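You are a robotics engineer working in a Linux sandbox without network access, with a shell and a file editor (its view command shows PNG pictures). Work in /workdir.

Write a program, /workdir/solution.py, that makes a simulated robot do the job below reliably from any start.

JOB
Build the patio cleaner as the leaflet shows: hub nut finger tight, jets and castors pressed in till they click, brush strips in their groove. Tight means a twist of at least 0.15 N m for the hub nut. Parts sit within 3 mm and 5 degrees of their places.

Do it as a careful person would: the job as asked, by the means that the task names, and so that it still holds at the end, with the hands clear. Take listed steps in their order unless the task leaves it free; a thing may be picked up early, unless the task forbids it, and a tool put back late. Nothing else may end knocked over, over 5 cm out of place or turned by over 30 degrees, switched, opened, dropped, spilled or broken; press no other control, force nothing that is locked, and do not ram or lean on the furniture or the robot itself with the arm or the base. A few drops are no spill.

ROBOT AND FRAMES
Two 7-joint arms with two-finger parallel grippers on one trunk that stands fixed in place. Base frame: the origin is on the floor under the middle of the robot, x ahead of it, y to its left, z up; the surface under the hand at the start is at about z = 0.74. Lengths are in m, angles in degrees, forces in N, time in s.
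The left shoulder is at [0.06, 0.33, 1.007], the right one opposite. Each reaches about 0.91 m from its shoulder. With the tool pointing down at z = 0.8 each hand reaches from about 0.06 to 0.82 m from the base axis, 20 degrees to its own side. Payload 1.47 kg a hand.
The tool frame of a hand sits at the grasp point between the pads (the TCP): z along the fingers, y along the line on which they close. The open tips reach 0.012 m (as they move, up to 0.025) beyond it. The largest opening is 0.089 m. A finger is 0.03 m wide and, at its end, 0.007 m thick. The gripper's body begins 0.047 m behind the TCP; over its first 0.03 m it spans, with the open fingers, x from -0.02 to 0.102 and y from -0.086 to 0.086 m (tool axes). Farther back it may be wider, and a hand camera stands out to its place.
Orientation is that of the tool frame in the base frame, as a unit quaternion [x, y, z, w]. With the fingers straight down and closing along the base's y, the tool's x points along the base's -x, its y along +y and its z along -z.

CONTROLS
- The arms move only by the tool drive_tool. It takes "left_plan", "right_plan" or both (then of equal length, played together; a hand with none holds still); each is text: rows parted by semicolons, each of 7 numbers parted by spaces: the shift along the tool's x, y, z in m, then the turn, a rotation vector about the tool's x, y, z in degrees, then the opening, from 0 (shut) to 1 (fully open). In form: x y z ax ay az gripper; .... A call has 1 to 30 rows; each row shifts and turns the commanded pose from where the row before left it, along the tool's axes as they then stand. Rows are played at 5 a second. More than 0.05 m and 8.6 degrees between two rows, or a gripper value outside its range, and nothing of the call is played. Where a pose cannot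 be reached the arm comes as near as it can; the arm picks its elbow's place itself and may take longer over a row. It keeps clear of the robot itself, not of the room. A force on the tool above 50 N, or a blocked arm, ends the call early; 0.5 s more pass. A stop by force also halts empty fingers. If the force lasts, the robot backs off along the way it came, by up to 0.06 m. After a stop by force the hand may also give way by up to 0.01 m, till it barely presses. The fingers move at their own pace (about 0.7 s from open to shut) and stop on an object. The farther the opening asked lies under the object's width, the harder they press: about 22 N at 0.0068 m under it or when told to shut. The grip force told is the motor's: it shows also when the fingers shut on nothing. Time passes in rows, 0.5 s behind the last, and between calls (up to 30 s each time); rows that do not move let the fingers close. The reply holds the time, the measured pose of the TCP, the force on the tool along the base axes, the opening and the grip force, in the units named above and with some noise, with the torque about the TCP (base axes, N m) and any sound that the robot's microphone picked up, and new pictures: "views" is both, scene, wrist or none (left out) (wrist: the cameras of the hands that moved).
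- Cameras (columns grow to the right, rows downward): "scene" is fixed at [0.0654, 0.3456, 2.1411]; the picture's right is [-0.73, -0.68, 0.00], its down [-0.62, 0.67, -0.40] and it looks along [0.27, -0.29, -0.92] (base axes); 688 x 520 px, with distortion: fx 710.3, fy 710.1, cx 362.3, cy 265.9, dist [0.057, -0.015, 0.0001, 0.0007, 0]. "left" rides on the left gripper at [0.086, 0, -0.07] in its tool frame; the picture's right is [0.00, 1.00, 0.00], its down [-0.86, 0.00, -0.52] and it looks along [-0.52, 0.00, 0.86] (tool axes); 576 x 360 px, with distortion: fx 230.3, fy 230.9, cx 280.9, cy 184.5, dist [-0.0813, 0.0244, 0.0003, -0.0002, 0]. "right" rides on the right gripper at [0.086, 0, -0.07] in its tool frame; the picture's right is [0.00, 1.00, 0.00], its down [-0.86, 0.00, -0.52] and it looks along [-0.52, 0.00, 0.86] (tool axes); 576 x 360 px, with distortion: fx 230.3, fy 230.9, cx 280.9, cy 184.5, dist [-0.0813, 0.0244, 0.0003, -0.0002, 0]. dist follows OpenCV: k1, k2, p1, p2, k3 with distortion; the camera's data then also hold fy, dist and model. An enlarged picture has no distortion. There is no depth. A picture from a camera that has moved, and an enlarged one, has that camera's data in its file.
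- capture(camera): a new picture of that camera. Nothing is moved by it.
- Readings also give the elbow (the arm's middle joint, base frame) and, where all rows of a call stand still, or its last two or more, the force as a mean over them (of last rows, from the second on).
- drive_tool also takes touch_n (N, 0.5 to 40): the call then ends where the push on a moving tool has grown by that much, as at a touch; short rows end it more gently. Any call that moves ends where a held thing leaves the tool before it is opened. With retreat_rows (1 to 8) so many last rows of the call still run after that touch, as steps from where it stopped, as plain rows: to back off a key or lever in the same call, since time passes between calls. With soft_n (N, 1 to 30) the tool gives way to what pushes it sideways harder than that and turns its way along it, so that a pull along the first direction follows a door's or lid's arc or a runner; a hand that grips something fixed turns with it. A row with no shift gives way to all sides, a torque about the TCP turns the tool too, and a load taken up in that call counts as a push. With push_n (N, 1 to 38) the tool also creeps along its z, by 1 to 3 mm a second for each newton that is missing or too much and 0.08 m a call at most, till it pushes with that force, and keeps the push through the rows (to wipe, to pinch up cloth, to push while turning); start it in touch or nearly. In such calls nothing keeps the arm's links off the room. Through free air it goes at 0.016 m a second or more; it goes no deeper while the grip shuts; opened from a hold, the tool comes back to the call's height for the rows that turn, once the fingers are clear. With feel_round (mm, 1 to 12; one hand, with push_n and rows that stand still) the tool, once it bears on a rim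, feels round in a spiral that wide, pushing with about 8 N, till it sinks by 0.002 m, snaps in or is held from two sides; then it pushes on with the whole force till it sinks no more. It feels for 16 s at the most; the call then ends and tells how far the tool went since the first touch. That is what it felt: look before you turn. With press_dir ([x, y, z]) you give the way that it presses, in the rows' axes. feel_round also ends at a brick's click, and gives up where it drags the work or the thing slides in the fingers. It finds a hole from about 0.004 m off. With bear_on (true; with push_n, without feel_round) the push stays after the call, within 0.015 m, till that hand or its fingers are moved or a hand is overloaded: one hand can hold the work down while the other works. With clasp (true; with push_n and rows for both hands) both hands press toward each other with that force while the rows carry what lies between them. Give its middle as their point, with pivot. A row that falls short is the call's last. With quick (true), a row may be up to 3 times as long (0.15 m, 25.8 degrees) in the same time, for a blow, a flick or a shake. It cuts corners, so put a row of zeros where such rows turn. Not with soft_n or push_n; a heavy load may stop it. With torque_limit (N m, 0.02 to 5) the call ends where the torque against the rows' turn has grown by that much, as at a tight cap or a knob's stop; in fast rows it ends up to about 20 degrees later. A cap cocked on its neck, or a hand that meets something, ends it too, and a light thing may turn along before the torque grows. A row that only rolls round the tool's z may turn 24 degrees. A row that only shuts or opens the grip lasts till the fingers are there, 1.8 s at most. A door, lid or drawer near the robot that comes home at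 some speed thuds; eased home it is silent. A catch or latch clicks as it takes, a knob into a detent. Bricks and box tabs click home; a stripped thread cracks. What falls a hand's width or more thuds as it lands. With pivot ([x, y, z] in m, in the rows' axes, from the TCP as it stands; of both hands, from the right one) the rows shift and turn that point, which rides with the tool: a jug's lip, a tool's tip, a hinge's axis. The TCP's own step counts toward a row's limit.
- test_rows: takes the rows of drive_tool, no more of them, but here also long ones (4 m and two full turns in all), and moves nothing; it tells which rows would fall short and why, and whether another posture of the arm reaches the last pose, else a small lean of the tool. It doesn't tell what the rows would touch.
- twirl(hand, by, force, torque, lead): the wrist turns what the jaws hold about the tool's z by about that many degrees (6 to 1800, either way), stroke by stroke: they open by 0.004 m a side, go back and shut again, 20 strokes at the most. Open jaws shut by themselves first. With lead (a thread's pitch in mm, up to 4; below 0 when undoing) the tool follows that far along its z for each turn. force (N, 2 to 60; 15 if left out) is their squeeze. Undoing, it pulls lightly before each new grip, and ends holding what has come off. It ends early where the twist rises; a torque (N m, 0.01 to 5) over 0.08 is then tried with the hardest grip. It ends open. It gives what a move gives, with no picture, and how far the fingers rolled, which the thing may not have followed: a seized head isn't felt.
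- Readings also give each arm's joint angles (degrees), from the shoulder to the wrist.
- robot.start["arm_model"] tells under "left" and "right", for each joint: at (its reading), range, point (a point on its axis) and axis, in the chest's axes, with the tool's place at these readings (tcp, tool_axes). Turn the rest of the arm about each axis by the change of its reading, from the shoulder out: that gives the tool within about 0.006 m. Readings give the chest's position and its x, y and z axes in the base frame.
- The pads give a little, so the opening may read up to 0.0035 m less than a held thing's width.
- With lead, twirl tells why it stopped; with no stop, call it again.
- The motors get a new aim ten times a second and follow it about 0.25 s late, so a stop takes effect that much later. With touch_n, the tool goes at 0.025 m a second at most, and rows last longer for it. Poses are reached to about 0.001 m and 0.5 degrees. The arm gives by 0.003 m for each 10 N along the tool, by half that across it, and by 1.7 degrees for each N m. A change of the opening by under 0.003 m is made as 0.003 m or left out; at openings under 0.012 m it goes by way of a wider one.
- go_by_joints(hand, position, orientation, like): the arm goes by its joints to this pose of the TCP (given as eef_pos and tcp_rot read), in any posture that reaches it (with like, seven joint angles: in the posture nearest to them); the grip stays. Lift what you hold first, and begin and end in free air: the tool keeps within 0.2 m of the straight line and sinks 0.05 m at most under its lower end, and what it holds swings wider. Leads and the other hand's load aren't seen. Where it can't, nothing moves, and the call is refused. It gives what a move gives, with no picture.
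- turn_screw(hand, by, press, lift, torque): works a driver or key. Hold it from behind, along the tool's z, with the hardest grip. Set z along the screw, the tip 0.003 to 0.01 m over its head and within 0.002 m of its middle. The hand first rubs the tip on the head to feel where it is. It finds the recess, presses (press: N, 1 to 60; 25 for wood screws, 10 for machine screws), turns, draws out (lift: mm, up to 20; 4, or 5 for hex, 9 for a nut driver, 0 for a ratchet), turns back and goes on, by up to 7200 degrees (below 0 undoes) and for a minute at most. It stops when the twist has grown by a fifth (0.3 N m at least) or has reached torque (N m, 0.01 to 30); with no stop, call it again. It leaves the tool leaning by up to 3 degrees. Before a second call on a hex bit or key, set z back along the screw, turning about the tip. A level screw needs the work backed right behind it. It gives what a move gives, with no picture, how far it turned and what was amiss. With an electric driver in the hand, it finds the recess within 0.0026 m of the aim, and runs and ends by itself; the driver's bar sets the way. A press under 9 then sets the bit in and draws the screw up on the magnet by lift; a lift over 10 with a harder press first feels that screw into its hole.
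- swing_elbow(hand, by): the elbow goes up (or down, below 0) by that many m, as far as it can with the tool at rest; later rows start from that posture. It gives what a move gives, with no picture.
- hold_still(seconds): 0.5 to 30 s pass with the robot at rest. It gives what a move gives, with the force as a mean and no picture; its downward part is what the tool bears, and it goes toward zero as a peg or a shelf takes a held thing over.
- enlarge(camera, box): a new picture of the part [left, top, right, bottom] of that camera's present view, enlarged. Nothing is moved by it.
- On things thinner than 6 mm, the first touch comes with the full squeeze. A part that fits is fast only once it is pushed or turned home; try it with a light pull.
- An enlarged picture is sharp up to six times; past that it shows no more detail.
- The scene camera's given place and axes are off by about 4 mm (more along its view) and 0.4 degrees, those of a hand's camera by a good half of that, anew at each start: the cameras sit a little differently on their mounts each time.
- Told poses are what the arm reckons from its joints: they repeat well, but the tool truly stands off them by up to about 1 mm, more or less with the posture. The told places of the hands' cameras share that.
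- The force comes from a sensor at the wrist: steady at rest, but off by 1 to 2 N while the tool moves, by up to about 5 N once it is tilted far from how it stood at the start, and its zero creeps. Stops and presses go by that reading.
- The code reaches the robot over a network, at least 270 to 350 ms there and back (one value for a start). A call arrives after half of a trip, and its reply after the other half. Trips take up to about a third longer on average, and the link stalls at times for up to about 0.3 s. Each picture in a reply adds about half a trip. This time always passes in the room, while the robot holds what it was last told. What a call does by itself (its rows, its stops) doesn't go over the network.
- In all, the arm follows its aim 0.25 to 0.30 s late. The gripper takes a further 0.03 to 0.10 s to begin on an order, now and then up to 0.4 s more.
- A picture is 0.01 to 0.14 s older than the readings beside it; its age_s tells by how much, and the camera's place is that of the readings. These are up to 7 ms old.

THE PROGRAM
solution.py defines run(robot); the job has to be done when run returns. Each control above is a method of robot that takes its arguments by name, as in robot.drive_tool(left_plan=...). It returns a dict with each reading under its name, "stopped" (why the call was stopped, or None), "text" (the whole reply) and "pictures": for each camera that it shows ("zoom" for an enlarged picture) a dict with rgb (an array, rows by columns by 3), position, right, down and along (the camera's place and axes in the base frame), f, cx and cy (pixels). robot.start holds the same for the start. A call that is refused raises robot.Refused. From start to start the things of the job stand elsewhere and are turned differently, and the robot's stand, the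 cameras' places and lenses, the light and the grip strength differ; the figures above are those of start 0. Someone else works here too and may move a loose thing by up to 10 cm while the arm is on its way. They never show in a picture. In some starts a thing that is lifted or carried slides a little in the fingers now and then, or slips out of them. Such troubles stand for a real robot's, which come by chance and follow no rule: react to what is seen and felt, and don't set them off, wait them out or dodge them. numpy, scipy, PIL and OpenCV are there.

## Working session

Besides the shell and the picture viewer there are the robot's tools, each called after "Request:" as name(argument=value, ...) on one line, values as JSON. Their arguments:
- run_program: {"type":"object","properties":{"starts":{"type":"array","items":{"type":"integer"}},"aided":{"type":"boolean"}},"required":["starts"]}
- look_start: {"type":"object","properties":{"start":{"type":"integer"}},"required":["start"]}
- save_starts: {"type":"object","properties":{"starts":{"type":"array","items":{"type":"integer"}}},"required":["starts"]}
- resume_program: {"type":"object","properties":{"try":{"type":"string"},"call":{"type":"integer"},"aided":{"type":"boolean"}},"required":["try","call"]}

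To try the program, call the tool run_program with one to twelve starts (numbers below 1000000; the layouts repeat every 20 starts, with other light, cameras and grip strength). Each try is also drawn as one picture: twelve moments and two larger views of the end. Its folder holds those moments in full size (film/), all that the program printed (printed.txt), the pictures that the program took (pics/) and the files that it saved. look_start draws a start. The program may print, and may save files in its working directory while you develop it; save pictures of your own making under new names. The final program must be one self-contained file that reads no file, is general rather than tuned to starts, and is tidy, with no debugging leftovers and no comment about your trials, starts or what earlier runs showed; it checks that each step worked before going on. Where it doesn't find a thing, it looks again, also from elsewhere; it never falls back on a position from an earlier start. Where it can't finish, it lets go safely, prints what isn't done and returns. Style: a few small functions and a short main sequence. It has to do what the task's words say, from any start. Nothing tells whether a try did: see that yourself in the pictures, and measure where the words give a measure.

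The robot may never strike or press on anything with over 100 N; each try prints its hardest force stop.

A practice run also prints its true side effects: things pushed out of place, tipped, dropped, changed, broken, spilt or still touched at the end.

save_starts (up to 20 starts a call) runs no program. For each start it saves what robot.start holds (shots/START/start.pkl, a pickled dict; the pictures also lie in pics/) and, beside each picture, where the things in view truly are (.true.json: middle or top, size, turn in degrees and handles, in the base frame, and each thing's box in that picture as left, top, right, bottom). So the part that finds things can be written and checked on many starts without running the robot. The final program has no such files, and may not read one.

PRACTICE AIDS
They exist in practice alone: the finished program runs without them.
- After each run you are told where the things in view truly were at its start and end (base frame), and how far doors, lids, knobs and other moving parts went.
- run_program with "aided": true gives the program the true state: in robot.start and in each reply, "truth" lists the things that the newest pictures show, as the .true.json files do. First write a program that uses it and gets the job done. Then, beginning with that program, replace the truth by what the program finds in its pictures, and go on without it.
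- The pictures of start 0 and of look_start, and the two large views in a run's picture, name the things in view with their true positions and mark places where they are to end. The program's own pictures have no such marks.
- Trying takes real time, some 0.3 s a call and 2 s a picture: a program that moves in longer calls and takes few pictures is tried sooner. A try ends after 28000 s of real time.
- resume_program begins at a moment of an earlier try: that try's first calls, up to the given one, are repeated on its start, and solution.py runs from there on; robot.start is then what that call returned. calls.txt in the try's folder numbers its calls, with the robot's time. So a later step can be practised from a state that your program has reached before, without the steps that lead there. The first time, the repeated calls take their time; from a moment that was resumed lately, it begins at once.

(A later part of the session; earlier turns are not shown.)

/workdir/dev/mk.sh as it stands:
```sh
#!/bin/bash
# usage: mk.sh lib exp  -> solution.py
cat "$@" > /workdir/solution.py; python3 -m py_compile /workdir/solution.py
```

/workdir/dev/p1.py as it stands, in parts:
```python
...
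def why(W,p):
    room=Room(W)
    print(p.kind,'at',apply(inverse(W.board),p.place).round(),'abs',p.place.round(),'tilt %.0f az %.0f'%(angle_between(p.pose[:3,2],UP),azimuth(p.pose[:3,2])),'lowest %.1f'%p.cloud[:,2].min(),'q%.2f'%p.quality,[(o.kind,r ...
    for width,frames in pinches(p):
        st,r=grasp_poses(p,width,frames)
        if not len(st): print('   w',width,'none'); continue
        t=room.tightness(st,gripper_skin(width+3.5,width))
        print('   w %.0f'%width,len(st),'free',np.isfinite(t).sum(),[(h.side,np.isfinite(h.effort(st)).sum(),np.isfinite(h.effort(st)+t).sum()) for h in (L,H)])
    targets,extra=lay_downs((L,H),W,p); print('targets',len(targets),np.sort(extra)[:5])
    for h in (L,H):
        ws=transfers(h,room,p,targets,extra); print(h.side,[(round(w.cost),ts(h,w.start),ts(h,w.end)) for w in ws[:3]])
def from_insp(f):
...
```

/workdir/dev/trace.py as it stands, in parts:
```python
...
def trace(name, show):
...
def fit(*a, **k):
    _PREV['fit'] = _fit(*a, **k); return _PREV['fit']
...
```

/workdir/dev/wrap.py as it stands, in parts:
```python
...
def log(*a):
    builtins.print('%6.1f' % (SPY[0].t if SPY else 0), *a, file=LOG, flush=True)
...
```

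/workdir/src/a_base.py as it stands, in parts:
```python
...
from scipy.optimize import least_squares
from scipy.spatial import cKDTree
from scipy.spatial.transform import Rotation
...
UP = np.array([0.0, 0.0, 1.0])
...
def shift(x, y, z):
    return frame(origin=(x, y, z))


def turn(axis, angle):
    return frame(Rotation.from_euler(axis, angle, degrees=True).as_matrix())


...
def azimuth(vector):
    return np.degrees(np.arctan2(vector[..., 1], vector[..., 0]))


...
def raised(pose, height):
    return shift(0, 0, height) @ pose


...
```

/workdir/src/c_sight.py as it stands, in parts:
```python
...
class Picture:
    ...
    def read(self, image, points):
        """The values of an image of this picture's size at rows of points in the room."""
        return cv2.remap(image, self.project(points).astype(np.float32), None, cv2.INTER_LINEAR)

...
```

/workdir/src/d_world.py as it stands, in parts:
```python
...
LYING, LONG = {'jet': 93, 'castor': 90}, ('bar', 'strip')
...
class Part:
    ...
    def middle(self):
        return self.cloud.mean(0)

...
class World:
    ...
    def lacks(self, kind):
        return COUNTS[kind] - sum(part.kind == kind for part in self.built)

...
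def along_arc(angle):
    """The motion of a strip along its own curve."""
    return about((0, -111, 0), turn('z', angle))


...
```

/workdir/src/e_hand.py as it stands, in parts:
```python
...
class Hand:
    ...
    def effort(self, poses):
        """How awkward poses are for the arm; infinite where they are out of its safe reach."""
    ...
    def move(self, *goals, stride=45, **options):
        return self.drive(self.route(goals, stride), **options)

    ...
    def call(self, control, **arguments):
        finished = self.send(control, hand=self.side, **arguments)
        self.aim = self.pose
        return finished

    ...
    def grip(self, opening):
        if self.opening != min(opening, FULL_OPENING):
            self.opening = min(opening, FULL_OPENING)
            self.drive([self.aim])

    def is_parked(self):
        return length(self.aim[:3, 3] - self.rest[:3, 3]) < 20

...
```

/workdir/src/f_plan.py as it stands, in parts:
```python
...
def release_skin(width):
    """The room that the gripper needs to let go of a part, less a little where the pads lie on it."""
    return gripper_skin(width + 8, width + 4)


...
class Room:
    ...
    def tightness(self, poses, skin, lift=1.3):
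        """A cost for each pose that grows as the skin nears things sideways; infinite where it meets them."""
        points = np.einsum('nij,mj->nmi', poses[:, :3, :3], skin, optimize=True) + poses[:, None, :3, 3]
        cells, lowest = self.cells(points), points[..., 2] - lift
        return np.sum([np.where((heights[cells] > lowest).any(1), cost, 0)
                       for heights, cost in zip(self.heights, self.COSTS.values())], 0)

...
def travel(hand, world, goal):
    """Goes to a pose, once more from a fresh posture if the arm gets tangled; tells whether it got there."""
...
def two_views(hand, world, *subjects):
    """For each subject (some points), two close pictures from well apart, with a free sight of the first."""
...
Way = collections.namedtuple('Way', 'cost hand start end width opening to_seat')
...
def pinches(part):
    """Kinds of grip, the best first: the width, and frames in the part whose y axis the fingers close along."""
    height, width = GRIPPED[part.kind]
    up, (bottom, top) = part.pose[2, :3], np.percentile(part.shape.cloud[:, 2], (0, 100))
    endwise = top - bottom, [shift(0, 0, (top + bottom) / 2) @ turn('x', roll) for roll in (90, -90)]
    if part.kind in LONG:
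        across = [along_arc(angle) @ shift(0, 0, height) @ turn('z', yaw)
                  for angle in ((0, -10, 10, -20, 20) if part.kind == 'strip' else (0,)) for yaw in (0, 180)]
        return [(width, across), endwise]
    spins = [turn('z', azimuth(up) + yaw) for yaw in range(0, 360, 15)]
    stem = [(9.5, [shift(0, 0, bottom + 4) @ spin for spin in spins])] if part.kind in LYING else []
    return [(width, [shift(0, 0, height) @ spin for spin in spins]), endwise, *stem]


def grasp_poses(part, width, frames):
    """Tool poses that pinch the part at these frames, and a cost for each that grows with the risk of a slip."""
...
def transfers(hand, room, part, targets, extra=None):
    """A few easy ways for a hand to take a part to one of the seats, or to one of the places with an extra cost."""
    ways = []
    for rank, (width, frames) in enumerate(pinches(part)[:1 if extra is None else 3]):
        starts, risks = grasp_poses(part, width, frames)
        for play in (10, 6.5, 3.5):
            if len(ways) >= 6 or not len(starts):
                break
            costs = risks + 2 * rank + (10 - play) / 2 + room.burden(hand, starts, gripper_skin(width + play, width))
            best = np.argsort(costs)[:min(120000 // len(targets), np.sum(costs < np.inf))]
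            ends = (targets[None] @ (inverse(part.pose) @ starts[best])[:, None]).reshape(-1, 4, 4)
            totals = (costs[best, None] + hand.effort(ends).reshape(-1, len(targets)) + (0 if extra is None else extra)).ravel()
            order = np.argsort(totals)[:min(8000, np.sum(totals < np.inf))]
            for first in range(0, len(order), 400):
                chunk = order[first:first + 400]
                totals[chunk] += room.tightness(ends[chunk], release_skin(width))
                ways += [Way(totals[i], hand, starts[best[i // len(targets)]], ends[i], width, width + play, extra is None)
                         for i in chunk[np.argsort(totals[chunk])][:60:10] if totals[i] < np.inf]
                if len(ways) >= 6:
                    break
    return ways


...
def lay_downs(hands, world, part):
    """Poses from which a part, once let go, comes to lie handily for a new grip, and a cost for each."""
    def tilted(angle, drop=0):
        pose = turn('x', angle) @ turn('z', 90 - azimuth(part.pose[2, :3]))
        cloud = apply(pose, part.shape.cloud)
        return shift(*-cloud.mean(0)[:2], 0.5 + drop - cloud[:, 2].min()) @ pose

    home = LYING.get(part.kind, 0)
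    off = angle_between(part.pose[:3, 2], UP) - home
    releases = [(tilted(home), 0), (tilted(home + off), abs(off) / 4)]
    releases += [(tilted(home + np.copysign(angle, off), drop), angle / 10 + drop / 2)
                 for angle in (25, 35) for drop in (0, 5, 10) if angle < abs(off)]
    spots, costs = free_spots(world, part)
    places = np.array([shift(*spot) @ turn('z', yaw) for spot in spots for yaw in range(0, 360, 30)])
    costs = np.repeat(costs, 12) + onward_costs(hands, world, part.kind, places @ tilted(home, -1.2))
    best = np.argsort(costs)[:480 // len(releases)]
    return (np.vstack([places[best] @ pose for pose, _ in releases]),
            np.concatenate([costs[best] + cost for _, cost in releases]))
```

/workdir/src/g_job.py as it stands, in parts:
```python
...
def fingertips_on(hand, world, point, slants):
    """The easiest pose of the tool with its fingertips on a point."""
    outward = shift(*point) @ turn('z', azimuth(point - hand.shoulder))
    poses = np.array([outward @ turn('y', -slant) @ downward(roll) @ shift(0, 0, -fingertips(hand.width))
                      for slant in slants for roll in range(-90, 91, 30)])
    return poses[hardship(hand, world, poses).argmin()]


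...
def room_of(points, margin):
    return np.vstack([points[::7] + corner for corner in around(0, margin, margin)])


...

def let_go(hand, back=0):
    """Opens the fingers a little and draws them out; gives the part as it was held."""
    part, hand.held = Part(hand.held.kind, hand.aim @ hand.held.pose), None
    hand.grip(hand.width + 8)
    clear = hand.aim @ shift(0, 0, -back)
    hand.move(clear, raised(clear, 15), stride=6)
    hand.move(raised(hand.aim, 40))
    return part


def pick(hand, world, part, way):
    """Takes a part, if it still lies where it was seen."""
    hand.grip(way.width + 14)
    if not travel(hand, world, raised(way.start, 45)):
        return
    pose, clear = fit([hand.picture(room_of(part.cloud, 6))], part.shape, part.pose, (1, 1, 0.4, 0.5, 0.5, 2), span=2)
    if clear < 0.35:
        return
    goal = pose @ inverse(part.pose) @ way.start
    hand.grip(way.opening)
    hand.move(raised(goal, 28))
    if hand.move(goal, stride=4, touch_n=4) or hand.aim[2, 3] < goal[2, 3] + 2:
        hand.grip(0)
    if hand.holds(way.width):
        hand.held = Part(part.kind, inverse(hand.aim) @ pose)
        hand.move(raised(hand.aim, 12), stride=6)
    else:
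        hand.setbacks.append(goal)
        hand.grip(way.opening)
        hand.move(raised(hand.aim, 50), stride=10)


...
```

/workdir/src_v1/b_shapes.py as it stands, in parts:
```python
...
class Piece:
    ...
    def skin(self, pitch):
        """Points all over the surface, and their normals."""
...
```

```bash
cd /workdir; python3 - <<'E'
import re
p='src/f_plan.py'; s=open(p).read()
old=s[s.index("    endwise = top - bottom, ["):s.index("    spins = [turn('z', azimuth(up)")]
new='''    spots = [along_arc(angle) for angle in ((0, -10, 10, -20, 20, -30, 30) if part.kind == 'strip' else (0,))]
    endwise = top - bottom, [spot @ shift(0, 0, (top + bottom) / 2) @ turn('x', roll)
                             for spot in spots[:1] + spots[5:] for roll in (90, -90)]
    if part.kind in LONG:
        across = [spot @ shift(0, 0, height) @ turn('z', yaw) for spot in spots[:5] for yaw in (0, 180)]
        return [(width, across), endwise]
'''
s=s.replace(old,new)
s=s.replace("for angle in (25, 35) for drop in (0, 5, 10) if angle < abs(off)]","for angle in (25, 32) for drop in (0, 5, 10) if angle < abs(off)]")
open(p,'w').write(s)
p='src/g_job.py'; s=open(p).read()
old=s[s.index("def let_go("):s.index("def pick(")]
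new='''def let_go(hand, back=0):
    """Opens the fingers a little and draws them out, sideways off a strip's end; gives the part as it was held."""
    aside = hand.held.middle[0] * (hand.width > 20)
    part, hand.held = Part(hand.held.kind, hand.aim @ hand.held.pose), None
    hand.grip(hand.width + 8)
    clear = hand.aim @ (shift(-45 * np.sign(aside), 0, 0) if abs(aside) > 30 else shift(0, 0, -back))
    hand.move(clear, raised(clear, 15), stride=6)
    hand.move(raised(hand.aim, 40))
    return part


'''
s=s.replace(old,new); open(p,'w').write(s)
p='dev/trace.py'; s=open(p).read()
s=s.replace("    part, hand.held = Part(hand.held.kind, hand.aim @ hand.held.pose), None\n    def snap_","    aside = hand.held.middle[0] * (hand.width > 20)\n    part, hand.held = Part(hand.held.kind, hand.aim @ hand.held.pose), None\n    def snap_")
s=s.replace("    clear = hand.aim @ shift(0, 0, -back)\n","    clear = hand.aim @ (shift(-45 * np.sign(aside), 0, 0) if abs(aside) > 30 else shift(0, 0, -back))\n")
open(p,'w').write(s)
E
cat >> dev/p1.py <<'E'
E
sed -i 's/print(h.side,\[(round(w.cost),ts(h,w.start),ts(h,w.end)) for w in ws\[:3\]\])/print(h.side,[(round(w.cost),ts(h,w.start),ts(h,w.end),(inverse(w.start)@p.pose)[:3,3].round(),round(angle_between((w.end@inverse(w.start)@p.pose)[:3,2],UP)),round(Part(p.kind,w.end@inverse(w.start)@p.pose).cloud[:,2].min()),w.end[:3,3].round()) for w in sorted(ws,key=lambda w:w.cost)[:2]])/' dev/p1.py
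ls runs/013_start15/insp*|head -1; OMP_NUM_THREADS=1 python3 dev/p1.py 013_start16/insp018.pkl 013_start16/insp020.pkl 013_start15/insp018.pkl
```

```text
runs/013_start15/insp018.pkl
strip at [155. 314.  -6.] abs [701. 364. 744.] tilt 90 az -3 lowest 739.8 q1.00 []
   w 7.6 none
   w 31 630 free 404 [('left', np.int64(630), np.int64(404)), ('right', np.int64(0), np.int64(0))]
targets 480 [2.03 2.03 2.05 2.05 2.05]
left []
right []
strip at [159. 287.  -6.] abs [705. 337. 744.] tilt 90 az -14 lowest 740.0 q1.00 []
   w 7.6 none
   w 31 630 free 336 [('left', np.int64(588), np.int64(300)), ('right', np.int64(0), np.int64(0))]
targets 480 [2.13 2.13 2.15 2.15 2.15]
left []
right []
strip at [154. 325.  17.] abs [598. 225. 767.] tilt 90 az 18 lowest 739.9 q1.00 []
   w 7.6 none
   w 31 630 free 438 [('left', np.int64(630), np.int64(438)), ('right', np.int64(0), np.int64(0))]
targets 480 [2.04 2.04 2.06 2.11 2.11]
left []
right []
```

```bash
cd /workdir; sed -n '/choose_way z19/,/lay_down/p' runs/013_start15/log.txt | cut -c1-220; cat dev/zs.py | head -30
```

```text
 158.3 choose_way z19 #52 [1s] c24.4 l [613 229 786] lean 0 cam+0 roll -62 w31+10 in hand [-0.  -5.5 19.1] RELAY l [442 328 784] lean 55 cam+0 roll 0
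 172.2    #58 l  {'touch_n': 4} [613.9 230.3 786.5] w40.7 F [-0.2 -0.3  0.1] q [-30  43  46 103 -38  52 -38] []
 175.0 pick z20 #60 [0s] ok w30.8 fit q0.70 d [ 0.5  0.4  0.1  0.1  0.3 -0.1]
 186.2    #62 l  {'touch_n': 3} [443.5 328.  779.1] w30.8 F [-1.8  0.1  1.2] q [ -7  30  34 128 -63  81  71] ['touched']
 186.2   release before z21 l [444 328 779] lean 55 cam-0 roll 0 w30.8 strip [443 354 761] err [-0.7 -0.3  0.1] tilt 35/36 yaw -179.9/180.0
 188.0   release opened z22 l [444 330 780] lean 55 cam-0 roll 0 w37.9 strip [443 354 761] err [-0.7  1.7  0.1] tilt 35/32 yaw -179.9/-180.0
 191.1   release back z23 l [443 308 809] lean 55 cam-0 roll 3 w38.4 strip [443 354 761] err [0.3 5.7 5.1] tilt 35/0 yaw -179.9/-179.0
 192.7 lay_down z23 #68 [1s] strip [443.4 341.7 740. ] tilt 0 l [444 308 848] lean 55 cam-0 roll 3
import sys,pickle,glob,numpy as np,cv2
from PIL import Image
d=sys.argv[1]; ks=eval(sys.argv[2]); cols=int(sys.argv[3]); sc=float(sys.argv[4]) if len(sys.argv)>4 else .6
ims=[]
for k in ks:
    dd,k=(glob.glob(f'/workdir/runs/{d}_start{k[0]}')[0],k[1]) if isinstance(k,tuple) else (glob.glob(f'/workdir/runs/{d}*')[0],k)
    im=cv2.resize(pickle.load(open(f'{dd}/z{k:03d}.pkl','rb'))['rgb'],(int(576*sc),int(360*sc)),interpolation=cv2.INTER_AREA); cv2.putText(im,dd.split('start')[-1]+'/'+str(k),(3,14),0,.5,(255,255,0),1,cv2.LINE_AA); ims.append(im)
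ims+=[ims[0]*0]*(-len(ims)%cols)
Image.fromarray(np.vstack([np.hstack(ims[i:i+cols]) for i in range(0,len(ims),cols)])).save('/workdir/pics/a.png')
```

```bash
cd /workdir; python3 - <<'E'
p='src/f_plan.py'; s=open(p).read()
s=s.replace("for angle in (25, 32) for drop","for angle in (25, 35) for drop").replace("-30, 30) if part.kind","-33, 33) if part.kind")
old=s[s.index("            totals = (costs[best, None]"):s.index("    return ways\n")]
new='''            totals = (costs[best, None] + hand.effort(ends).reshape(-1, len(targets)) + surcharges).ravel()
            totals[room.tightness(ends, skin[ConvexHull(skin).vertices]) == np.inf] = np.inf
            order = np.argsort(totals)[:min(8000, np.sum(totals < np.inf))]
            for first in range(0, len(order), 400):
                chunk = order[first:first + 400]
                totals[chunk] += room.tightness(ends[chunk], skin)
                ways += [Way(totals[i], hand, starts[best[i // len(targets)]], ends[i], width, width + play, extra is None)
                         for i in chunk[np.argsort(totals[chunk])][:60:10] if totals[i] < np.inf]
                if len(ways) >= 6:
                    break
'''
s=s.replace(old,new)
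s=s.replace("""    ways = []
    for rank,""","""    ways, surcharges = [], 0 if extra is None else extra
    for rank,""")
s=s.replace("""        starts, risks = grasp_poses(part, width, frames)
        for play in""","""        (starts, risks), skin = grasp_poses(part, width, frames), release_skin(width)
        for play in""")
open(p,'w').write(s)
p='src/a_base.py'; s=open(p).read()
s=s.replace("from scipy.spatial import cKDTree","from scipy.spatial import ConvexHull, cKDTree"); open(p,'w').write(s)
E
time OMP_NUM_THREADS=1 python3 dev/p1.py 013_start16/insp018.pkl 013_start16/insp020.pkl 013_start15/insp018.pkl; ls -d runs/*
```

```text
strip at [155. 314.  -6.] abs [701. 364. 744.] tilt 90 az -3 lowest 739.8 q1.00 []
   w 7.6 none
   w 31 630 free 420 [('left', np.int64(630), np.int64(420)), ('right', np.int64(0), np.int64(0))]
targets 480 [2.03 2.03 2.05 2.05 2.05]
left [(23, 'l lean0/-0 roll79', 'l lean55/-0 roll10', array([-61., -16.,  34.]), 35, 751, array([661., 548., 784.])), (24, 'l lean0/-0 roll89', 'l lean55/-0 roll-21', array([ 60., -16.,  35.]), 35, 751, array([558., 522., 785.]))]
right []
strip at [159. 287.  -6.] abs [705. 337. 744.] tilt 90 az -14 lowest 740.0 q1.00 []
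   w 7.6 none
   w 31 630 free 377 [('left', np.int64(582), np.int64(329)), ('right', np.int64(0), np.int64(0))]
targets 480 [2.13 2.13 2.15 2.15 2.15]
left [(23, 'l lean0/+0 roll71', 'l lean55/+0 roll10', array([-61., -15.,  34.]), 35, 751, array([661., 548., 784.])), (24, 'l lean0/+0 roll81', 'l lean55/+0 roll-23', array([ 60., -15.,  35.]), 35, 751, array([521., 522., 785.]))]
right []
strip at [154. 325.  17.] abs [598. 225. 767.] tilt 90 az 18 lowest 739.9 q1.00 []
   w 7.6 none
   w 31 630 free 352 [('left', np.int64(630), np.int64(352)), ('right', np.int64(0), np.int64(0))]
targets 480 [2.04 2.04 2.06 2.11 2.11]
left [(18, 'l lean0/+0 roll-62', 'l lean55/+0 roll0', array([-0., 15., 19.]), 35, 746, array([442., 328., 784.])), (19, 'l lean0/+0 roll-62', 'l lean55/+0 roll0', array([-0., 15., 19.]), 35, 746, array([331., 328., 784.]))]
right []
runs/002_start2
runs/003_start7
runs/004_start2
runs/005_start7
runs/006_start1
runs/006_start21
runs/007_start0
runs/007_start1
runs/007_start2
runs/007_start3
runs/007_start4
runs/007_start5
runs/007_start6
runs/007_start7
runs/007_start8
runs/007_start9
runs/008_start15
runs/009_start13
runs/010_start1
runs/010_start10
runs/010_start15
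runs/010_start16
runs/010_start2
runs/010_start3
runs/010_start5
runs/010_start8
runs/011_start3
runs/012_start1
runs/012_start15
runs/012_start8
runs/013_start15
runs/013_start16
real	0m4.952s
user	0m4.272s
sys	0m0.521s
```

```bash
cd /workdir; cat > dev/tight.py <<'E'

_install2 = install
def install(hands, world, kind):
    r = _install2(hands, world, kind)
    if kind == 'strip' and not world.lacks('strip'):
        nut = [Part('nut', world.deck @ p.pose) for p in world.built if p.kind == 'nut'][0]
        hand = [h for h in hands if not h.is_parked()][0]
        nut = Part('nut', fit(two_views(hand, world, room_of(nut.cloud, 14))[0], nut.shape, nut.pose, (2, 1), span=2)[0])
        hand.grip(38); pose = fingertips_on(hand, world, nut.place + 4.5 * UP, (0,))
        travel(hand, world, raised(pose, 25)); hand.move(pose, stride=4, touch_n=4); hand.grip(0)
        log('TIGHTCHECK'); hand.call('twirl', by=90, force=15, torque=0.16, lead=1.5)
        hand.grip(42); hand.move(raised(hand.aim, 50))
    return r
E
dev/mk.sh src/[a-g]_*.py dev/wrap.py dev/trace.py dev/tight.py
```

```text
(no output)
```

Request:
run_program(starts=[0,1,3,5,8,10,15,16,12,14,17,19], aided=true)

```text
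start 0: the program ran to its end; ended at 1534 s after 552 calls; force stops 0; side effects: none; picture: runs/014_start0/film.png
truly, at the start (base frame, m): ball bearing middle [0.372, -0.223, 0.755], turned -14.0 degrees; nylon sleeve middle [0.566, -0.342, 0.755], turned -17.0 degrees; spray bar middle [0.487, -0.333, 0.758], turned 108.0 degrees; brush strip middle [0.388, 0.204, 0.766], turned 104.0 degrees; brush strip middle [0.469, 0.266, 0.766], turned 75.0 degrees; brush strip middle [0.557, 0.19, 0.766], turned -90.0 degrees; brush strip middle [0.656, 0.255, 0.766], turned 122.0 degrees; hub nut middle [0.402, -0.397, 0.757], turned 25.0 degrees; water jet middle [0.669, -0.203, 0.759], turned 21.0 degrees; water jet middle [0.409, -0.335, 0.759], turned -157.0 degrees; ball castor middle [0.551, -0.21, 0.764], turned 177.0 degrees; ball castor middle [0.664, -0.285, 0.764], turned -65.0 degrees; ball castor middle [0.568, -0.396, 0.764], turned -39.0 degrees; ball castor middle [0.692, -0.42, 0.753], turned -32.0 degrees; cleaner deck middle [0.545, -0.05, 0.779], turned -90.0 degrees; cleaner job board middle [0.525, -0.05, 0.754], turned -90.0 degrees
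truly, at the end (base frame, m): ball bearing middle [0.539, -0.041, 0.765], turned -6.0 degrees; nylon sleeve middle [0.54, -0.041, 0.775], turned 64.0 degrees; spray bar middle [0.539, -0.041, 0.788], turned -95.0 degrees; brush strip middle [0.388, 0.204, 0.766], turned 104.0 degrees; brush strip middle [0.469, 0.266, 0.766], turned 75.0 degrees; brush strip middle [0.557, 0.19, 0.766], turned -90.0 degrees; brush strip middle [0.656, 0.255, 0.766], turned 122.0 degrees; hub nut middle [0.539, -0.041, 0.804], turned 65.0 degrees; water jet middle [0.531, -0.124, 0.798], turned 170.0 degrees; water jet middle [0.547, 0.041, 0.798], turned -84.0 degrees; ball castor middle [0.55, -0.209, 0.764], turned 177.0 degrees; ball castor middle [0.432, -0.124, 0.799], turned -99.0 degrees; ball castor middle [0.623, -0.149, 0.799], turned -98.0 degrees; ball castor middle [0.753, -0.426, 0.753], turned -31.0 degrees
Not done: 2 x castor, 4 x strip

start 1: the program ran to its end; ended at 988 s after 329 calls; force stops 0; side effects: none; picture: runs/014_start1/film.png
truly, at the start (base frame, m): ball bearing middle [0.265, -0.143, 0.753], turned -127.0 degrees; nylon sleeve middle [0.425, -0.312, 0.755], turned -25.0 degrees; spray bar middle [0.377, -0.25, 0.758], turned -90.0 degrees; brush strip middle [0.314, 0.272, 0.766], turned 104.0 degrees; brush strip middle [0.391, 0.25, 0.766], turned 87.0 degrees; brush strip middle [0.455, 0.258, 0.766], turned -81.0 degrees; brush strip middle [0.555, 0.252, 0.766], turned 53.0 degrees; hub nut middle [0.323, -0.339, 0.757], turned 49.0 degrees; water jet middle [0.597, 0.075, 0.749], turned 71.0 degrees; water jet middle [0.485, -0.282, 0.759], turned 168.0 degrees; ball castor middle [0.6, -0.18, 0.753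], turned -64.0 degrees; ball castor middle [0.523, -0.217, 0.774], turned -90.0 degrees; ball castor middle [0.57, -0.243, 0.764], turned 10.0 degrees; ball castor middle [0.561, -0.314, 0.764], turned -48.0 degrees; cleaner deck middle [0.445, 0.0, 0.779], turned -90.0 degrees; cleaner job board middle [0.425, 0.0, 0.754], turned -90.0 degrees
truly, at the end (base frame, m): ball bearing middle [0.448, -0.002, 0.765], turned 41.0 degrees; nylon sleeve middle [0.448, -0.002, 0.775], turned 0.0 degrees; spray bar middle [0.448, -0.003, 0.788], turned -91.0 degrees; brush strip middle [0.313, 0.272, 0.766], turned 104.0 degrees; brush strip middle [0.39, 0.25, 0.766], turned 88.0 degrees; brush strip middle [0.454, 0.258, 0.766], turned -81.0 degrees; brush strip middle [0.554, 0.253, 0.766], turned 53.0 degrees; hub nut middle [0.448, -0.002, 0.804], turned 96.0 degrees; water jet middle [0.589, 0.132, 0.749], turned -20.0 degrees; water jet middle [0.484, -0.282, 0.759], turned 168.0 degrees; ball castor middle [0.6, -0.18, 0.753], turned -64.0 degrees; ball castor middle [0.523, -0.217, 0.774], turned -90.0 degrees; ball castor middle [0.57, -0.243, 0.764], turned 10.0 degrees; ball castor middle [0.56, -0.314, 0.764], turned -48.0 degrees
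Not done: 2 x jet, 4 x castor, 4 x strip

start 3: the program ran to its end; ended at 1616 s after 676 calls; force stops 0; side effects: none; picture: runs/014_start3/film.png
truly, at the start (base frame, m): ball bearing middle [0.423, -0.171, 0.755], turned -124.0 degrees; nylon sleeve middle [0.447, -0.084, 0.755], turned -97.0 degrees; spray bar middle [0.527, -0.25, 0.758], turned -90.0 degrees; brush strip middle [0.461, 0.261, 0.766], turned 77.0 degrees; brush strip middle [0.545, 0.24, 0.766], turned -90.0 degrees; brush strip middle [0.621, 0.265, 0.766], turned 93.0 degrees; brush strip middle [0.695, 0.269, 0.766], turned -99.0 degrees; hub nut middle [0.459, -0.356, 0.757], turned -10.0 degrees; water jet middle [0.597, -0.205, 0.764], turned -90.0 degrees; water jet middle [0.678, -0.358, 0.759], turned 16.0 degrees; ball castor middle [0.722, -0.165, 0.763], turned 51.0 degrees; ball castor middle [0.632, -0.145, 0.764], turned 1.0 degrees; ball castor middle [0.57, -0.252, 0.765], turned 165.0 degrees; ball castor middle [0.595, -0.344, 0.764], turned 34.0 degrees; cleaner deck middle [0.595, 0.0, 0.779], turned -90.0 degrees; cleaner job board middle [0.575, 0.0, 0.754], turned -90.0 degrees
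truly, at the end (base frame, m): ball bearing middle [0.595, -0.001, 0.765], turned -101.0 degrees; nylon sleeve middle [0.595, -0.001, 0.775], turned -101.0 degrees; spray bar middle [0.595, -0.001, 0.788], turned -92.0 degrees; brush strip middle [0.589, -0.1, 0.8], turned 176.0 degrees; brush strip middle [0.601, 0.098, 0.8], turned -4.0 degrees; brush strip middle [0.694, -0.007, 0.8], turned -93.0 degrees; brush strip middle [0.497, 0.006, 0.8], turned 86.0 degrees; hub nut middle [0.595, -0.001, 0.804], turned 34.0 degrees; water jet middle [0.592, -0.084, 0.798], turned -80.0 degrees; water jet middle [0.599, 0.082, 0.798], turned -82.0 degrees; ball castor middle [0.505, 0.101, 0.799], turned 74.0 degrees; ball castor middle [0.685, -0.103, 0.799], turned -80.0 degrees; ball castor middle [0.493, -0.091, 0.799], turned -166.0 degrees; ball castor middle [0.697, 0.089, 0.799], turned 45.0 degrees

start 5: the program ran to its end; ended at 1905 s after 833 calls; force stops 0; side effects: none; picture: runs/014_start5/film.png
truly, at the start (base frame, m): ball bearing middle [0.423, -0.237, 0.755], turned -62.0 degrees; nylon sleeve middle [0.48, -0.323, 0.755], turned -85.0 degrees; spray bar middle [0.527, -0.3, 0.758], turned -90.0 degrees; brush strip middle [0.497, 0.242, 0.766], turned -93.0 degrees; brush strip middle [0.423, 0.242, 0.763], turned 109.0 degrees; brush strip middle [0.579, 0.192, 0.766], turned 101.0 degrees; brush strip middle [0.723, 0.221, 0.764], turned 27.0 degrees; hub nut middle [0.469, -0.368, 0.757], turned -139.0 degrees; water jet middle [0.77, -0.269, 0.749], turned -57.0 degrees; water jet middle [0.637, -0.332, 0.759], turned -26.0 degrees; ball castor middle [0.636, -0.211, 0.763], turned -60.0 degrees; ball castor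 middle [0.673, -0.267, 0.774], turned -90.0 degrees; ball castor middle [0.779, -0.327, 0.753], turned 180.0 degrees; ball castor middle [0.591, -0.35, 0.764], turned 75.0 degrees; cleaner deck middle [0.595, -0.05, 0.779], turned -90.0 degrees; cleaner job board middle [0.575, -0.05, 0.754], turned -90.0 degrees
truly, at the end (base frame, m): ball bearing middle [0.594, -0.054, 0.765], turned -16.0 degrees; nylon sleeve middle [0.593, -0.054, 0.775], turned -106.0 degrees; spray bar middle [0.593, -0.054, 0.788], turned -96.0 degrees; brush strip middle [0.604, 0.044, 0.8], turned -7.0 degrees; brush strip middle [0.582, -0.152, 0.8], turned 173.0 degrees; brush strip middle [0.495, -0.043, 0.8], turned 84.0 degrees; brush strip middle [0.692, -0.065, 0.8], turned -97.0 degrees; hub nut middle [0.593, -0.054, 0.804], turned -116.0 degrees; water jet middle [0.602, 0.028, 0.798], turned 118.0 degrees; water jet middle [0.585, -0.137, 0.798], turned 95.0 degrees; ball castor middle [0.7, 0.031, 0.799], turned 105.0 degrees; ball castor middle [0.509, 0.052, 0.799], turned -70.0 degrees; ball castor middle [0.487, -0.139, 0.799], turned -49.0 degrees; ball castor middle [0.678, -0.16, 0.799], turned -130.0 degrees

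start 8: the program ran to its end; ended at 1799 s after 688 calls; force stops 0; side effects: none; picture: runs/014_start8/film.png
truly, at the start (base frame, m): ball bearing middle [0.315, -0.284, 0.753], turned -30.0 degrees; nylon sleeve middle [0.517, -0.409, 0.755], turned 83.0 degrees; spray bar middle [0.427, -0.35, 0.758], turned -90.0 degrees; brush strip middle [0.386, 0.174, 0.766], turned -93.0 degrees; brush strip middle [0.445, 0.14, 0.766], turned -90.0 degrees; brush strip middle [0.507, 0.14, 0.766], turned -90.0 degrees; brush strip middle [0.619, 0.209, 0.764], turned -178.0 degrees; hub nut middle [0.363, -0.416, 0.757], turned 113.0 degrees; water jet middle [0.652, -0.19, 0.749], turned -26.0 degrees; water jet middle [0.468, -0.366, 0.759], turned -33.0 degrees; ball castor middle [0.468, -0.295, 0.765], turned -157.0 degrees; ball castor middle [0.524, -0.265, 0.764], turned -90.0 degrees; ball castor middle [0.604, -0.354, 0.763], turned 180.0 degrees; ball castor middle [0.563, -0.5, 0.753], turned -84.0 degrees; cleaner deck middle [0.495, -0.1, 0.779], turned -90.0 degrees; cleaner job board middle [0.475, -0.1, 0.754], turned -90.0 degrees
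truly, at the end (base frame, m): ball bearing middle [0.494, -0.099, 0.765], turned 16.0 degrees; nylon sleeve middle [0.495, -0.099, 0.775], turned 105.0 degrees; spray bar middle [0.494, -0.099, 0.788], turned 83.0 degrees; brush strip middle [0.387, 0.174, 0.766], turned -93.0 degrees; brush strip middle [0.446, 0.14, 0.766], turned -90.0 degrees; brush strip middle [0.508, 0.14, 0.766], turned -90.0 degrees; brush strip middle [0.62, 0.209, 0.764], turned -178.0 degrees; hub nut middle [0.495, -0.099, 0.804], turned 158.0 degrees; water jet middle [0.485, -0.182, 0.798], turned 18.0 degrees; water jet middle [0.504, -0.017, 0.798], turned -54.0 degrees; ball castor middle [0.456, -0.218, 0.764], turned 88.0 degrees; ball castor middle [0.411, 0.008, 0.799], turned 132.0 degrees; ball castor middle [0.387, -0.183, 0.799], turned 101.0 degrees; ball castor middle [0.563, -0.5, 0.753], turned -84.0 degrees
Not done: 2 x castor, 4 x strip

start 10: the program ran to its end; ended at 1666 s after 694 calls; force stops 0; side effects: none; picture: runs/014_start10/film.png
truly, at the start (base frame, m): ball bearing middle [0.411, -0.154, 0.755], turned -176.0 degrees; nylon sleeve middle [0.505, -0.301, 0.755], turned 77.0 degrees; spray bar middle [0.388, -0.349, 0.758], turned 177.0 degrees; brush strip middle [0.383, 0.24, 0.766], turned -90.0 degrees; brush strip middle [0.445, 0.24, 0.766], turned -90.0 degrees; brush strip middle [0.507, 0.24, 0.766], turned -90.0 degrees; brush strip middle [0.598, 0.281, 0.766], turned 100.0 degrees; hub nut middle [0.512, -0.348, 0.757], turned 174.0 degrees; water jet middle [0.497, -0.171, 0.759], turned 125.0 degrees; water jet middle [0.364, -0.221, 0.759], turned -173.0 degrees; ball castor middle [0.639, -0.18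, 0.754], turned -2.0 degrees; ball castor middle [0.573, -0.217, 0.774], turned -90.0 degrees; ball castor middle [0.599, -0.385, 0.753], turned -78.0 degrees; ball castor middle [0.446, -0.245, 0.764], turned 67.0 degrees; cleaner deck middle [0.495, 0.0, 0.779], turned -90.0 degrees; cleaner job board middle [0.475, 0.0, 0.754], turned -90.0 degrees
truly, at the end (base frame, m): ball bearing middle [0.492, -0.002, 0.765], turned -165.0 degrees; nylon sleeve middle [0.492, -0.002, 0.775], turned 75.0 degrees; spray bar middle [0.492, -0.002, 0.788], turned -95.0 degrees; brush strip middle [0.485, -0.1, 0.8], turned 176.0 degrees; brush strip middle [0.591, -0.009, 0.8], turned -94.0 degrees; brush strip middle [0.499, 0.096, 0.8], turned -4.0 degrees; brush strip middle [0.394, 0.005, 0.8], turned 86.0 degrees; hub nut middle [0.492, -0.002, 0.804], turned 52.0 degrees; water jet middle [0.499, 0.081, 0.798], turned -103.0 degrees; water jet middle [0.485, -0.085, 0.798], turned 97.0 degrees; ball castor middle [0.389, -0.091, 0.799], turned -103.0 degrees; ball castor middle [0.403, 0.101, 0.799], turned -53.0 degrees; ball castor middle [0.595, 0.087, 0.799], turned -5.0 degrees; ball castor middle [0.581, -0.105, 0.799], turned -65.0 degrees

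start 15: the program ran to its end; ended at 1753 s after 713 calls; force stops 0; side effects: none; picture: runs/014_start15/film.png
truly, at the start (base frame, m): ball bearing middle [0.271, -0.222, 0.755], turned -100.0 degrees; nylon sleeve middle [0.451, -0.435, 0.755], turned -161.0 degrees; spray bar middle [0.377, -0.35, 0.758], turned -90.0 degrees; brush strip middle [0.285, 0.153, 0.766], turned -81.0 degrees; brush strip middle [0.395, 0.14, 0.766], turned -90.0 degrees; brush strip middle [0.457, 0.14, 0.766], turned -90.0 degrees; brush strip middle [0.613, 0.23, 0.755], turned 108.0 degrees; hub nut middle [0.324, -0.415, 0.757], turned -34.0 degrees; water jet middle [0.57, -0.303, 0.759], turned 5.0 degrees; water jet middle [0.481, -0.349, 0.759], turned 176.0 degrees; ball castor middle [0.603, -0.253, 0.753], turned 82.0 degrees; ball castor middle [0.482, -0.292, 0.763], turned 135.0 degrees; ball castor middle [0.569, -0.37, 0.764], turned 156.0 degrees; ball castor middle [0.482, -0.434, 0.764], turned 158.0 degrees; cleaner deck middle [0.445, -0.1, 0.779], turned -90.0 degrees; cleaner job board middle [0.425, -0.1, 0.754], turned -90.0 degrees
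truly, at the end (base frame, m): ball bearing middle [0.446, -0.101, 0.765], turned -114.0 degrees; nylon sleeve middle [0.446, -0.101, 0.775], turned -112.0 degrees; spray bar middle [0.446, -0.101, 0.788], turned 88.0 degrees; brush strip middle [0.445, -0.2, 0.8], turned 179.0 degrees; brush strip middle [0.544, -0.102, 0.8], turned -90.0 degrees; brush strip middle [0.447, -0.002, 0.8], turned -1.0 degrees; brush strip middle [0.347, -0.1, 0.8], turned 90.0 degrees; hub nut middle [0.446, -0.101, 0.804], turned 9.0 degrees; water jet middle [0.442, -0.184, 0.798], turned 0.0 degrees; water jet middle [0.449, -0.018, 0.798], turned -157.0 degrees; ball castor middle [0.351, -0.004, 0.799], turned -169.0 degrees; ball castor middle [0.349, -0.196, 0.799], turned -91.0 degrees; ball castor middle [0.543, -0.006, 0.799], turned 59.0 degrees; ball castor middle [0.541, -0.198, 0.799], turned -121.0 degrees

start 16: the program ran to its end; ended at 2991 s after 1294 calls; force stops 0; side effects: none; picture: runs/014_start16/film.png
truly, at the start (base frame, m): ball bearing middle [0.392, -0.086, 0.755], turned -167.0 degrees; nylon sleeve middle [0.385, -0.251, 0.755], turned 10.0 degrees; spray bar middle [0.466, -0.29, 0.758], turned -107.0 degrees; brush strip middle [0.433, 0.29, 0.766], turned -90.0 degrees; brush strip middle [0.495, 0.29, 0.766], turned -90.0 degrees; brush strip middle [0.571, 0.328, 0.766], turned -62.0 degrees; brush strip middle [0.717, 0.363, 0.755], turned -93.0 degrees; hub nut middle [0.563, -0.256, 0.757], turned 58.0 degrees; water jet middle [0.679, -0.137, 0.759], turned 124.0 degrees; water jet middle [0.579, -0.301, 0.759], turned -115.0 degrees; ball castor middle [0.531, -0.102, 0.764], turned 103.0 degrees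; ball castor middle [0.582, -0.14, 0.764], turned 145.0 degrees; ball castor middle [0.664, -0.321, 0.757], turned -95.0 degrees; ball castor middle [0.693, -0.219, 0.754], turned 85.0 degrees; cleaner deck middle [0.545, 0.05, 0.779], turned -90.0 degrees; cleaner job board middle [0.525, 0.05, 0.754], turned -90.0 degrees
truly, at the end (base frame, m): ball bearing middle [0.545, 0.05, 0.765], turned -153.0 degrees; nylon sleeve middle [0.545, 0.05, 0.775], turned 41.0 degrees; spray bar middle [0.545, 0.05, 0.788], turned -95.0 degrees; brush strip middle [0.447, 0.055, 0.8], turned 87.0 degrees; brush strip middle [0.644, 0.045, 0.8], turned -93.0 degrees; brush strip middle [0.55, 0.148, 0.8], turned -3.0 degrees; brush strip middle [0.578, 0.331, 0.766], turned -160.0 degrees; hub nut middle [0.545, 0.049, 0.804], turned 8.0 degrees; water jet middle [0.553, 0.132, 0.798], turned 26.0 degrees; water jet middle [0.537, -0.033, 0.798], turned 74.0 degrees; ball castor middle [0.444, -0.042, 0.799], turned -84.0 degrees; ball castor middle [0.646, 0.141, 0.799], turned 74.0 degrees; ball castor middle [0.636, -0.052, 0.799], turned -64.0 degrees; ball castor middle [0.454, 0.15, 0.799], turned -5.0 degrees
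Not done: 1 x strip

start 12: the program ran to its end; ended at 1776 s after 731 calls; force stops 0; side effects: none; picture: runs/014_start12/film.png
truly, at the start (base frame, m): ball bearing middle [0.273, -0.264, 0.755], turned -13.0 degrees; nylon sleeve middle [0.372, -0.232, 0.755], turned 166.0 degrees; spray bar middle [0.289, -0.396, 0.758], turned 83.0 degrees; brush strip middle [0.321, 0.199, 0.766], turned 100.0 degrees; brush strip middle [0.396, 0.19, 0.766], turned -90.0 degrees; brush strip middle [0.458, 0.19, 0.766], turned -90.0 degrees; brush strip middle [0.58, 0.271, 0.763], turned -123.0 degrees; hub nut middle [0.453, -0.355, 0.757], turned -103.0 degrees; water jet middle [0.48, -0.286, 0.759], turned -49.0 degrees; water jet middle [0.569, -0.316, 0.759], turned -74.0 degrees; ball castor middle [0.482, -0.217, 0.764], turned -1.0 degrees; ball castor middle [0.631, -0.175, 0.753], turned -159.0 degrees; ball castor middle [0.395, -0.326, 0.763], turned 78.0 degrees; ball castor middle [0.366, -0.275, 0.764], turned 166.0 degrees; cleaner deck middle [0.445, -0.05, 0.779], turned -90.0 degrees; cleaner job board middle [0.425, -0.05, 0.754], turned -90.0 degrees
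truly, at the end (base frame, m): ball bearing middle [0.446, -0.051, 0.765], turned 15.0 degrees; nylon sleeve middle [0.446, -0.051, 0.775], turned 116.0 degrees; spray bar middle [0.446, -0.051, 0.788], turned -92.0 degrees; brush strip middle [0.443, -0.15, 0.8], turned 178.0 degrees; brush strip middle [0.545, -0.054, 0.8], turned -92.0 degrees; brush strip middle [0.45, 0.048, 0.8], turned -2.0 degrees; brush strip middle [0.348, -0.047, 0.8], turned 88.0 degrees; hub nut middle [0.446, -0.051, 0.804], turned 0.0 degrees; water jet middle [0.449, 0.032, 0.798], turned 117.0 degrees; water jet middle [0.443, -0.134, 0.798], turned -79.0 degrees; ball castor middle [0.347, -0.144, 0.799], turned -57.0 degrees; ball castor middle [0.353, 0.049, 0.799], turned -148.0 degrees; ball castor middle [0.546, 0.042, 0.799], turned 122.0 degrees; ball castor middle [0.539, -0.15, 0.799], turned -77.0 degrees

start 14: the program ran to its end; ended at 1095 s after 387 calls; force stops 0; side effects: none; picture: runs/014_start14/film.png
truly, at the start (base frame, m): ball bearing middle [0.313, -0.129, 0.752], turned 51.0 degrees; nylon sleeve middle [0.525, -0.254, 0.755], turned 107.0 degrees; spray bar middle [0.427, -0.2, 0.758], turned -90.0 degrees; brush strip middle [0.383, 0.29, 0.766], turned -90.0 degrees; brush strip middle [0.445, 0.29, 0.766], turned -90.0 degrees; brush strip middle [0.551, 0.37, 0.766], turned -85.0 degrees; brush strip middle [0.624, 0.299, 0.766], turned -99.0 degrees; hub nut middle [0.371, -0.307, 0.757], turned 131.0 degrees; water jet middle [0.605, -0.117, 0.759], turned 23.0 degrees; water jet middle [0.467, -0.257, 0.759], turned -65.0 degrees; ball castor middle [0.48, -0.102, 0.764], turned 157.0 degrees; ball castor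 middle [0.534, -0.113, 0.764], turned -134.0 degrees; ball castor middle [0.645, -0.295, 0.754], turned -41.0 degrees; ball castor middle [0.534, -0.298, 0.764], turned 151.0 degrees; cleaner deck middle [0.495, 0.05, 0.779], turned -90.0 degrees; cleaner job board middle [0.475, 0.05, 0.754], turned -90.0 degrees
truly, at the end (base frame, m): ball bearing middle [0.497, 0.051, 0.765], turned -93.0 degrees; nylon sleeve middle [0.497, 0.05, 0.775], turned 117.0 degrees; spray bar middle [0.497, 0.05, 0.788], turned -94.0 degrees; brush strip middle [0.384, 0.29, 0.766], turned -90.0 degrees; brush strip middle [0.446, 0.29, 0.766], turned -90.0 degrees; brush strip middle [0.551, 0.37, 0.766], turned -85.0 degrees; brush strip middle [0.625, 0.3, 0.766], turned -99.0 degrees; hub nut middle [0.497, 0.051, 0.804], turned -177.0 degrees; water jet middle [0.606, -0.117, 0.759], turned 23.0 degrees; water jet middle [0.503, 0.133, 0.798], turned -93.0 degrees; ball castor middle [0.48, -0.102, 0.764], turned 157.0 degrees; ball castor middle [0.534, -0.113, 0.764], turned -134.0 degrees; ball castor middle [0.644, -0.294, 0.754], turned -38.0 degrees; ball castor middle [0.533, -0.298, 0.763], turned 137.0 degrees
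Not done: 1 x jet, 4 x castor, 4 x strip

start 17: the program ran to its end; ended at 1557 s after 666 calls; force stops 0; side effects: none; picture: runs/014_start17/film.png
truly, at the start (base frame, m): ball bearing middle [0.365, -0.15, 0.753], turned -23.0 degrees; nylon sleeve middle [0.578, -0.266, 0.755], turned 62.0 degrees; spray bar middle [0.483, -0.25, 0.758], turned 100.0 degrees; brush strip middle [0.396, 0.292, 0.766], turned -150.0 degrees; brush strip middle [0.495, 0.29, 0.766], turned -90.0 degrees; brush strip middle [0.557, 0.29, 0.766], turned -90.0 degrees; brush strip middle [0.66, 0.322, 0.766], turned 60.0 degrees; hub nut middle [0.417, -0.265, 0.757], turned 79.0 degrees; water jet middle [0.669, -0.186, 0.759], turned -51.0 degrees; water jet middle [0.592, -0.196, 0.759], turned -164.0 degrees; ball castor middle [0.582, -0.1, 0.764], turned -5.0 degrees; ball castor middle [0.703, -0.136, 0.753], turned 28.0 degrees; ball castor middle [0.715, -0.311, 0.753], turned 6.0 degrees; ball castor middle [0.715, -0.262, 0.753], turned -4.0 degrees; cleaner deck middle [0.545, 0.05, 0.779], turned -90.0 degrees; cleaner job board middle [0.525, 0.05, 0.754], turned -90.0 degrees
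truly, at the end (base frame, m): ball bearing middle [0.546, 0.047, 0.765], turned 129.0 degrees; nylon sleeve middle [0.545, 0.048, 0.775], turned 89.0 degrees; spray bar middle [0.546, 0.048, 0.788], turned 83.0 degrees; brush strip middle [0.448, 0.06, 0.8], turned 82.0 degrees; brush strip middle [0.558, 0.145, 0.8], turned -7.0 degrees; brush strip middle [0.534, -0.051, 0.8], turned 173.0 degrees; brush strip middle [0.643, 0.036, 0.8], turned -97.0 degrees; hub nut middle [0.546, 0.048, 0.804], turned 104.0 degrees; water jet middle [0.535, -0.035, 0.798], turned -60.0 degrees; water jet middle [0.556, 0.13, 0.798], turned -98.0 degrees; ball castor middle [0.629, -0.06, 0.799], turned -115.0 degrees; ball castor middle [0.653, 0.131, 0.799], turned 101.0 degrees; ball castor middle [0.438, -0.036, 0.799], turned 27.0 degrees; ball castor middle [0.462, 0.155, 0.799], turned -68.0 degrees

start 19: the program ran to its end; ended at 1640 s after 664 calls; force stops 0; side effects: none; picture: runs/014_start19/film.png
truly, at the start (base frame, m): ball bearing middle [0.369, -0.214, 0.755], turned -42.0 degrees; nylon sleeve middle [0.468, -0.35, 0.755], turned -24.0 degrees; spray bar middle [0.427, -0.25, 0.758], turned -90.0 degrees; brush strip middle [0.347, 0.249, 0.766], turned 57.0 degrees; brush strip middle [0.445, 0.24, 0.766], turned -90.0 degrees; brush strip middle [0.507, 0.24, 0.766], turned -90.0 degrees; brush strip middle [0.625, 0.236, 0.763], turned -72.0 degrees; hub nut middle [0.347, -0.315, 0.757], turned -87.0 degrees; water jet middle [0.468, -0.168, 0.759], turned -36.0 degrees; water jet middle [0.629, -0.315, 0.759], turned 79.0 degrees; ball castor middle [0.573, -0.165, 0.774], turned -90.0 degrees; ball castor middle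 [0.661, -0.195, 0.753], turned -50.0 degrees; ball castor middle [0.337, -0.04, 0.764], turned -106.0 degrees; ball castor middle [0.626, -0.357, 0.763], turned -165.0 degrees; cleaner deck middle [0.495, 0.0, 0.779], turned -90.0 degrees; cleaner job board middle [0.475, 0.0, 0.754], turned -90.0 degrees
truly, at the end (base frame, m): ball bearing middle [0.495, 0.002, 0.765], turned -36.0 degrees; nylon sleeve middle [0.495, 0.002, 0.775], turned 13.0 degrees; spray bar middle [0.495, 0.001, 0.788], turned -98.0 degrees; brush strip middle [0.486, -0.097, 0.8], turned 175.0 degrees; brush strip middle [0.505, 0.1, 0.8], turned -5.0 degrees; brush strip middle [0.397, 0.011, 0.8], turned 85.0 degrees; brush strip middle [0.594, -0.008, 0.8], turned -95.0 degrees; hub nut middle [0.495, 0.002, 0.804], turned -66.0 degrees; water jet middle [0.506, 0.084, 0.798], turned -84.0 degrees; water jet middle [0.484, -0.081, 0.798], turned 92.0 degrees; ball castor middle [0.581, -0.103, 0.799], turned -77.0 degrees; ball castor middle [0.39, -0.085, 0.799], turned -129.0 degrees; ball castor middle [0.6, 0.088, 0.799], turned 60.0 degrees; ball castor middle [0.409, 0.107, 0.799], turned 68.0 degrees
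```

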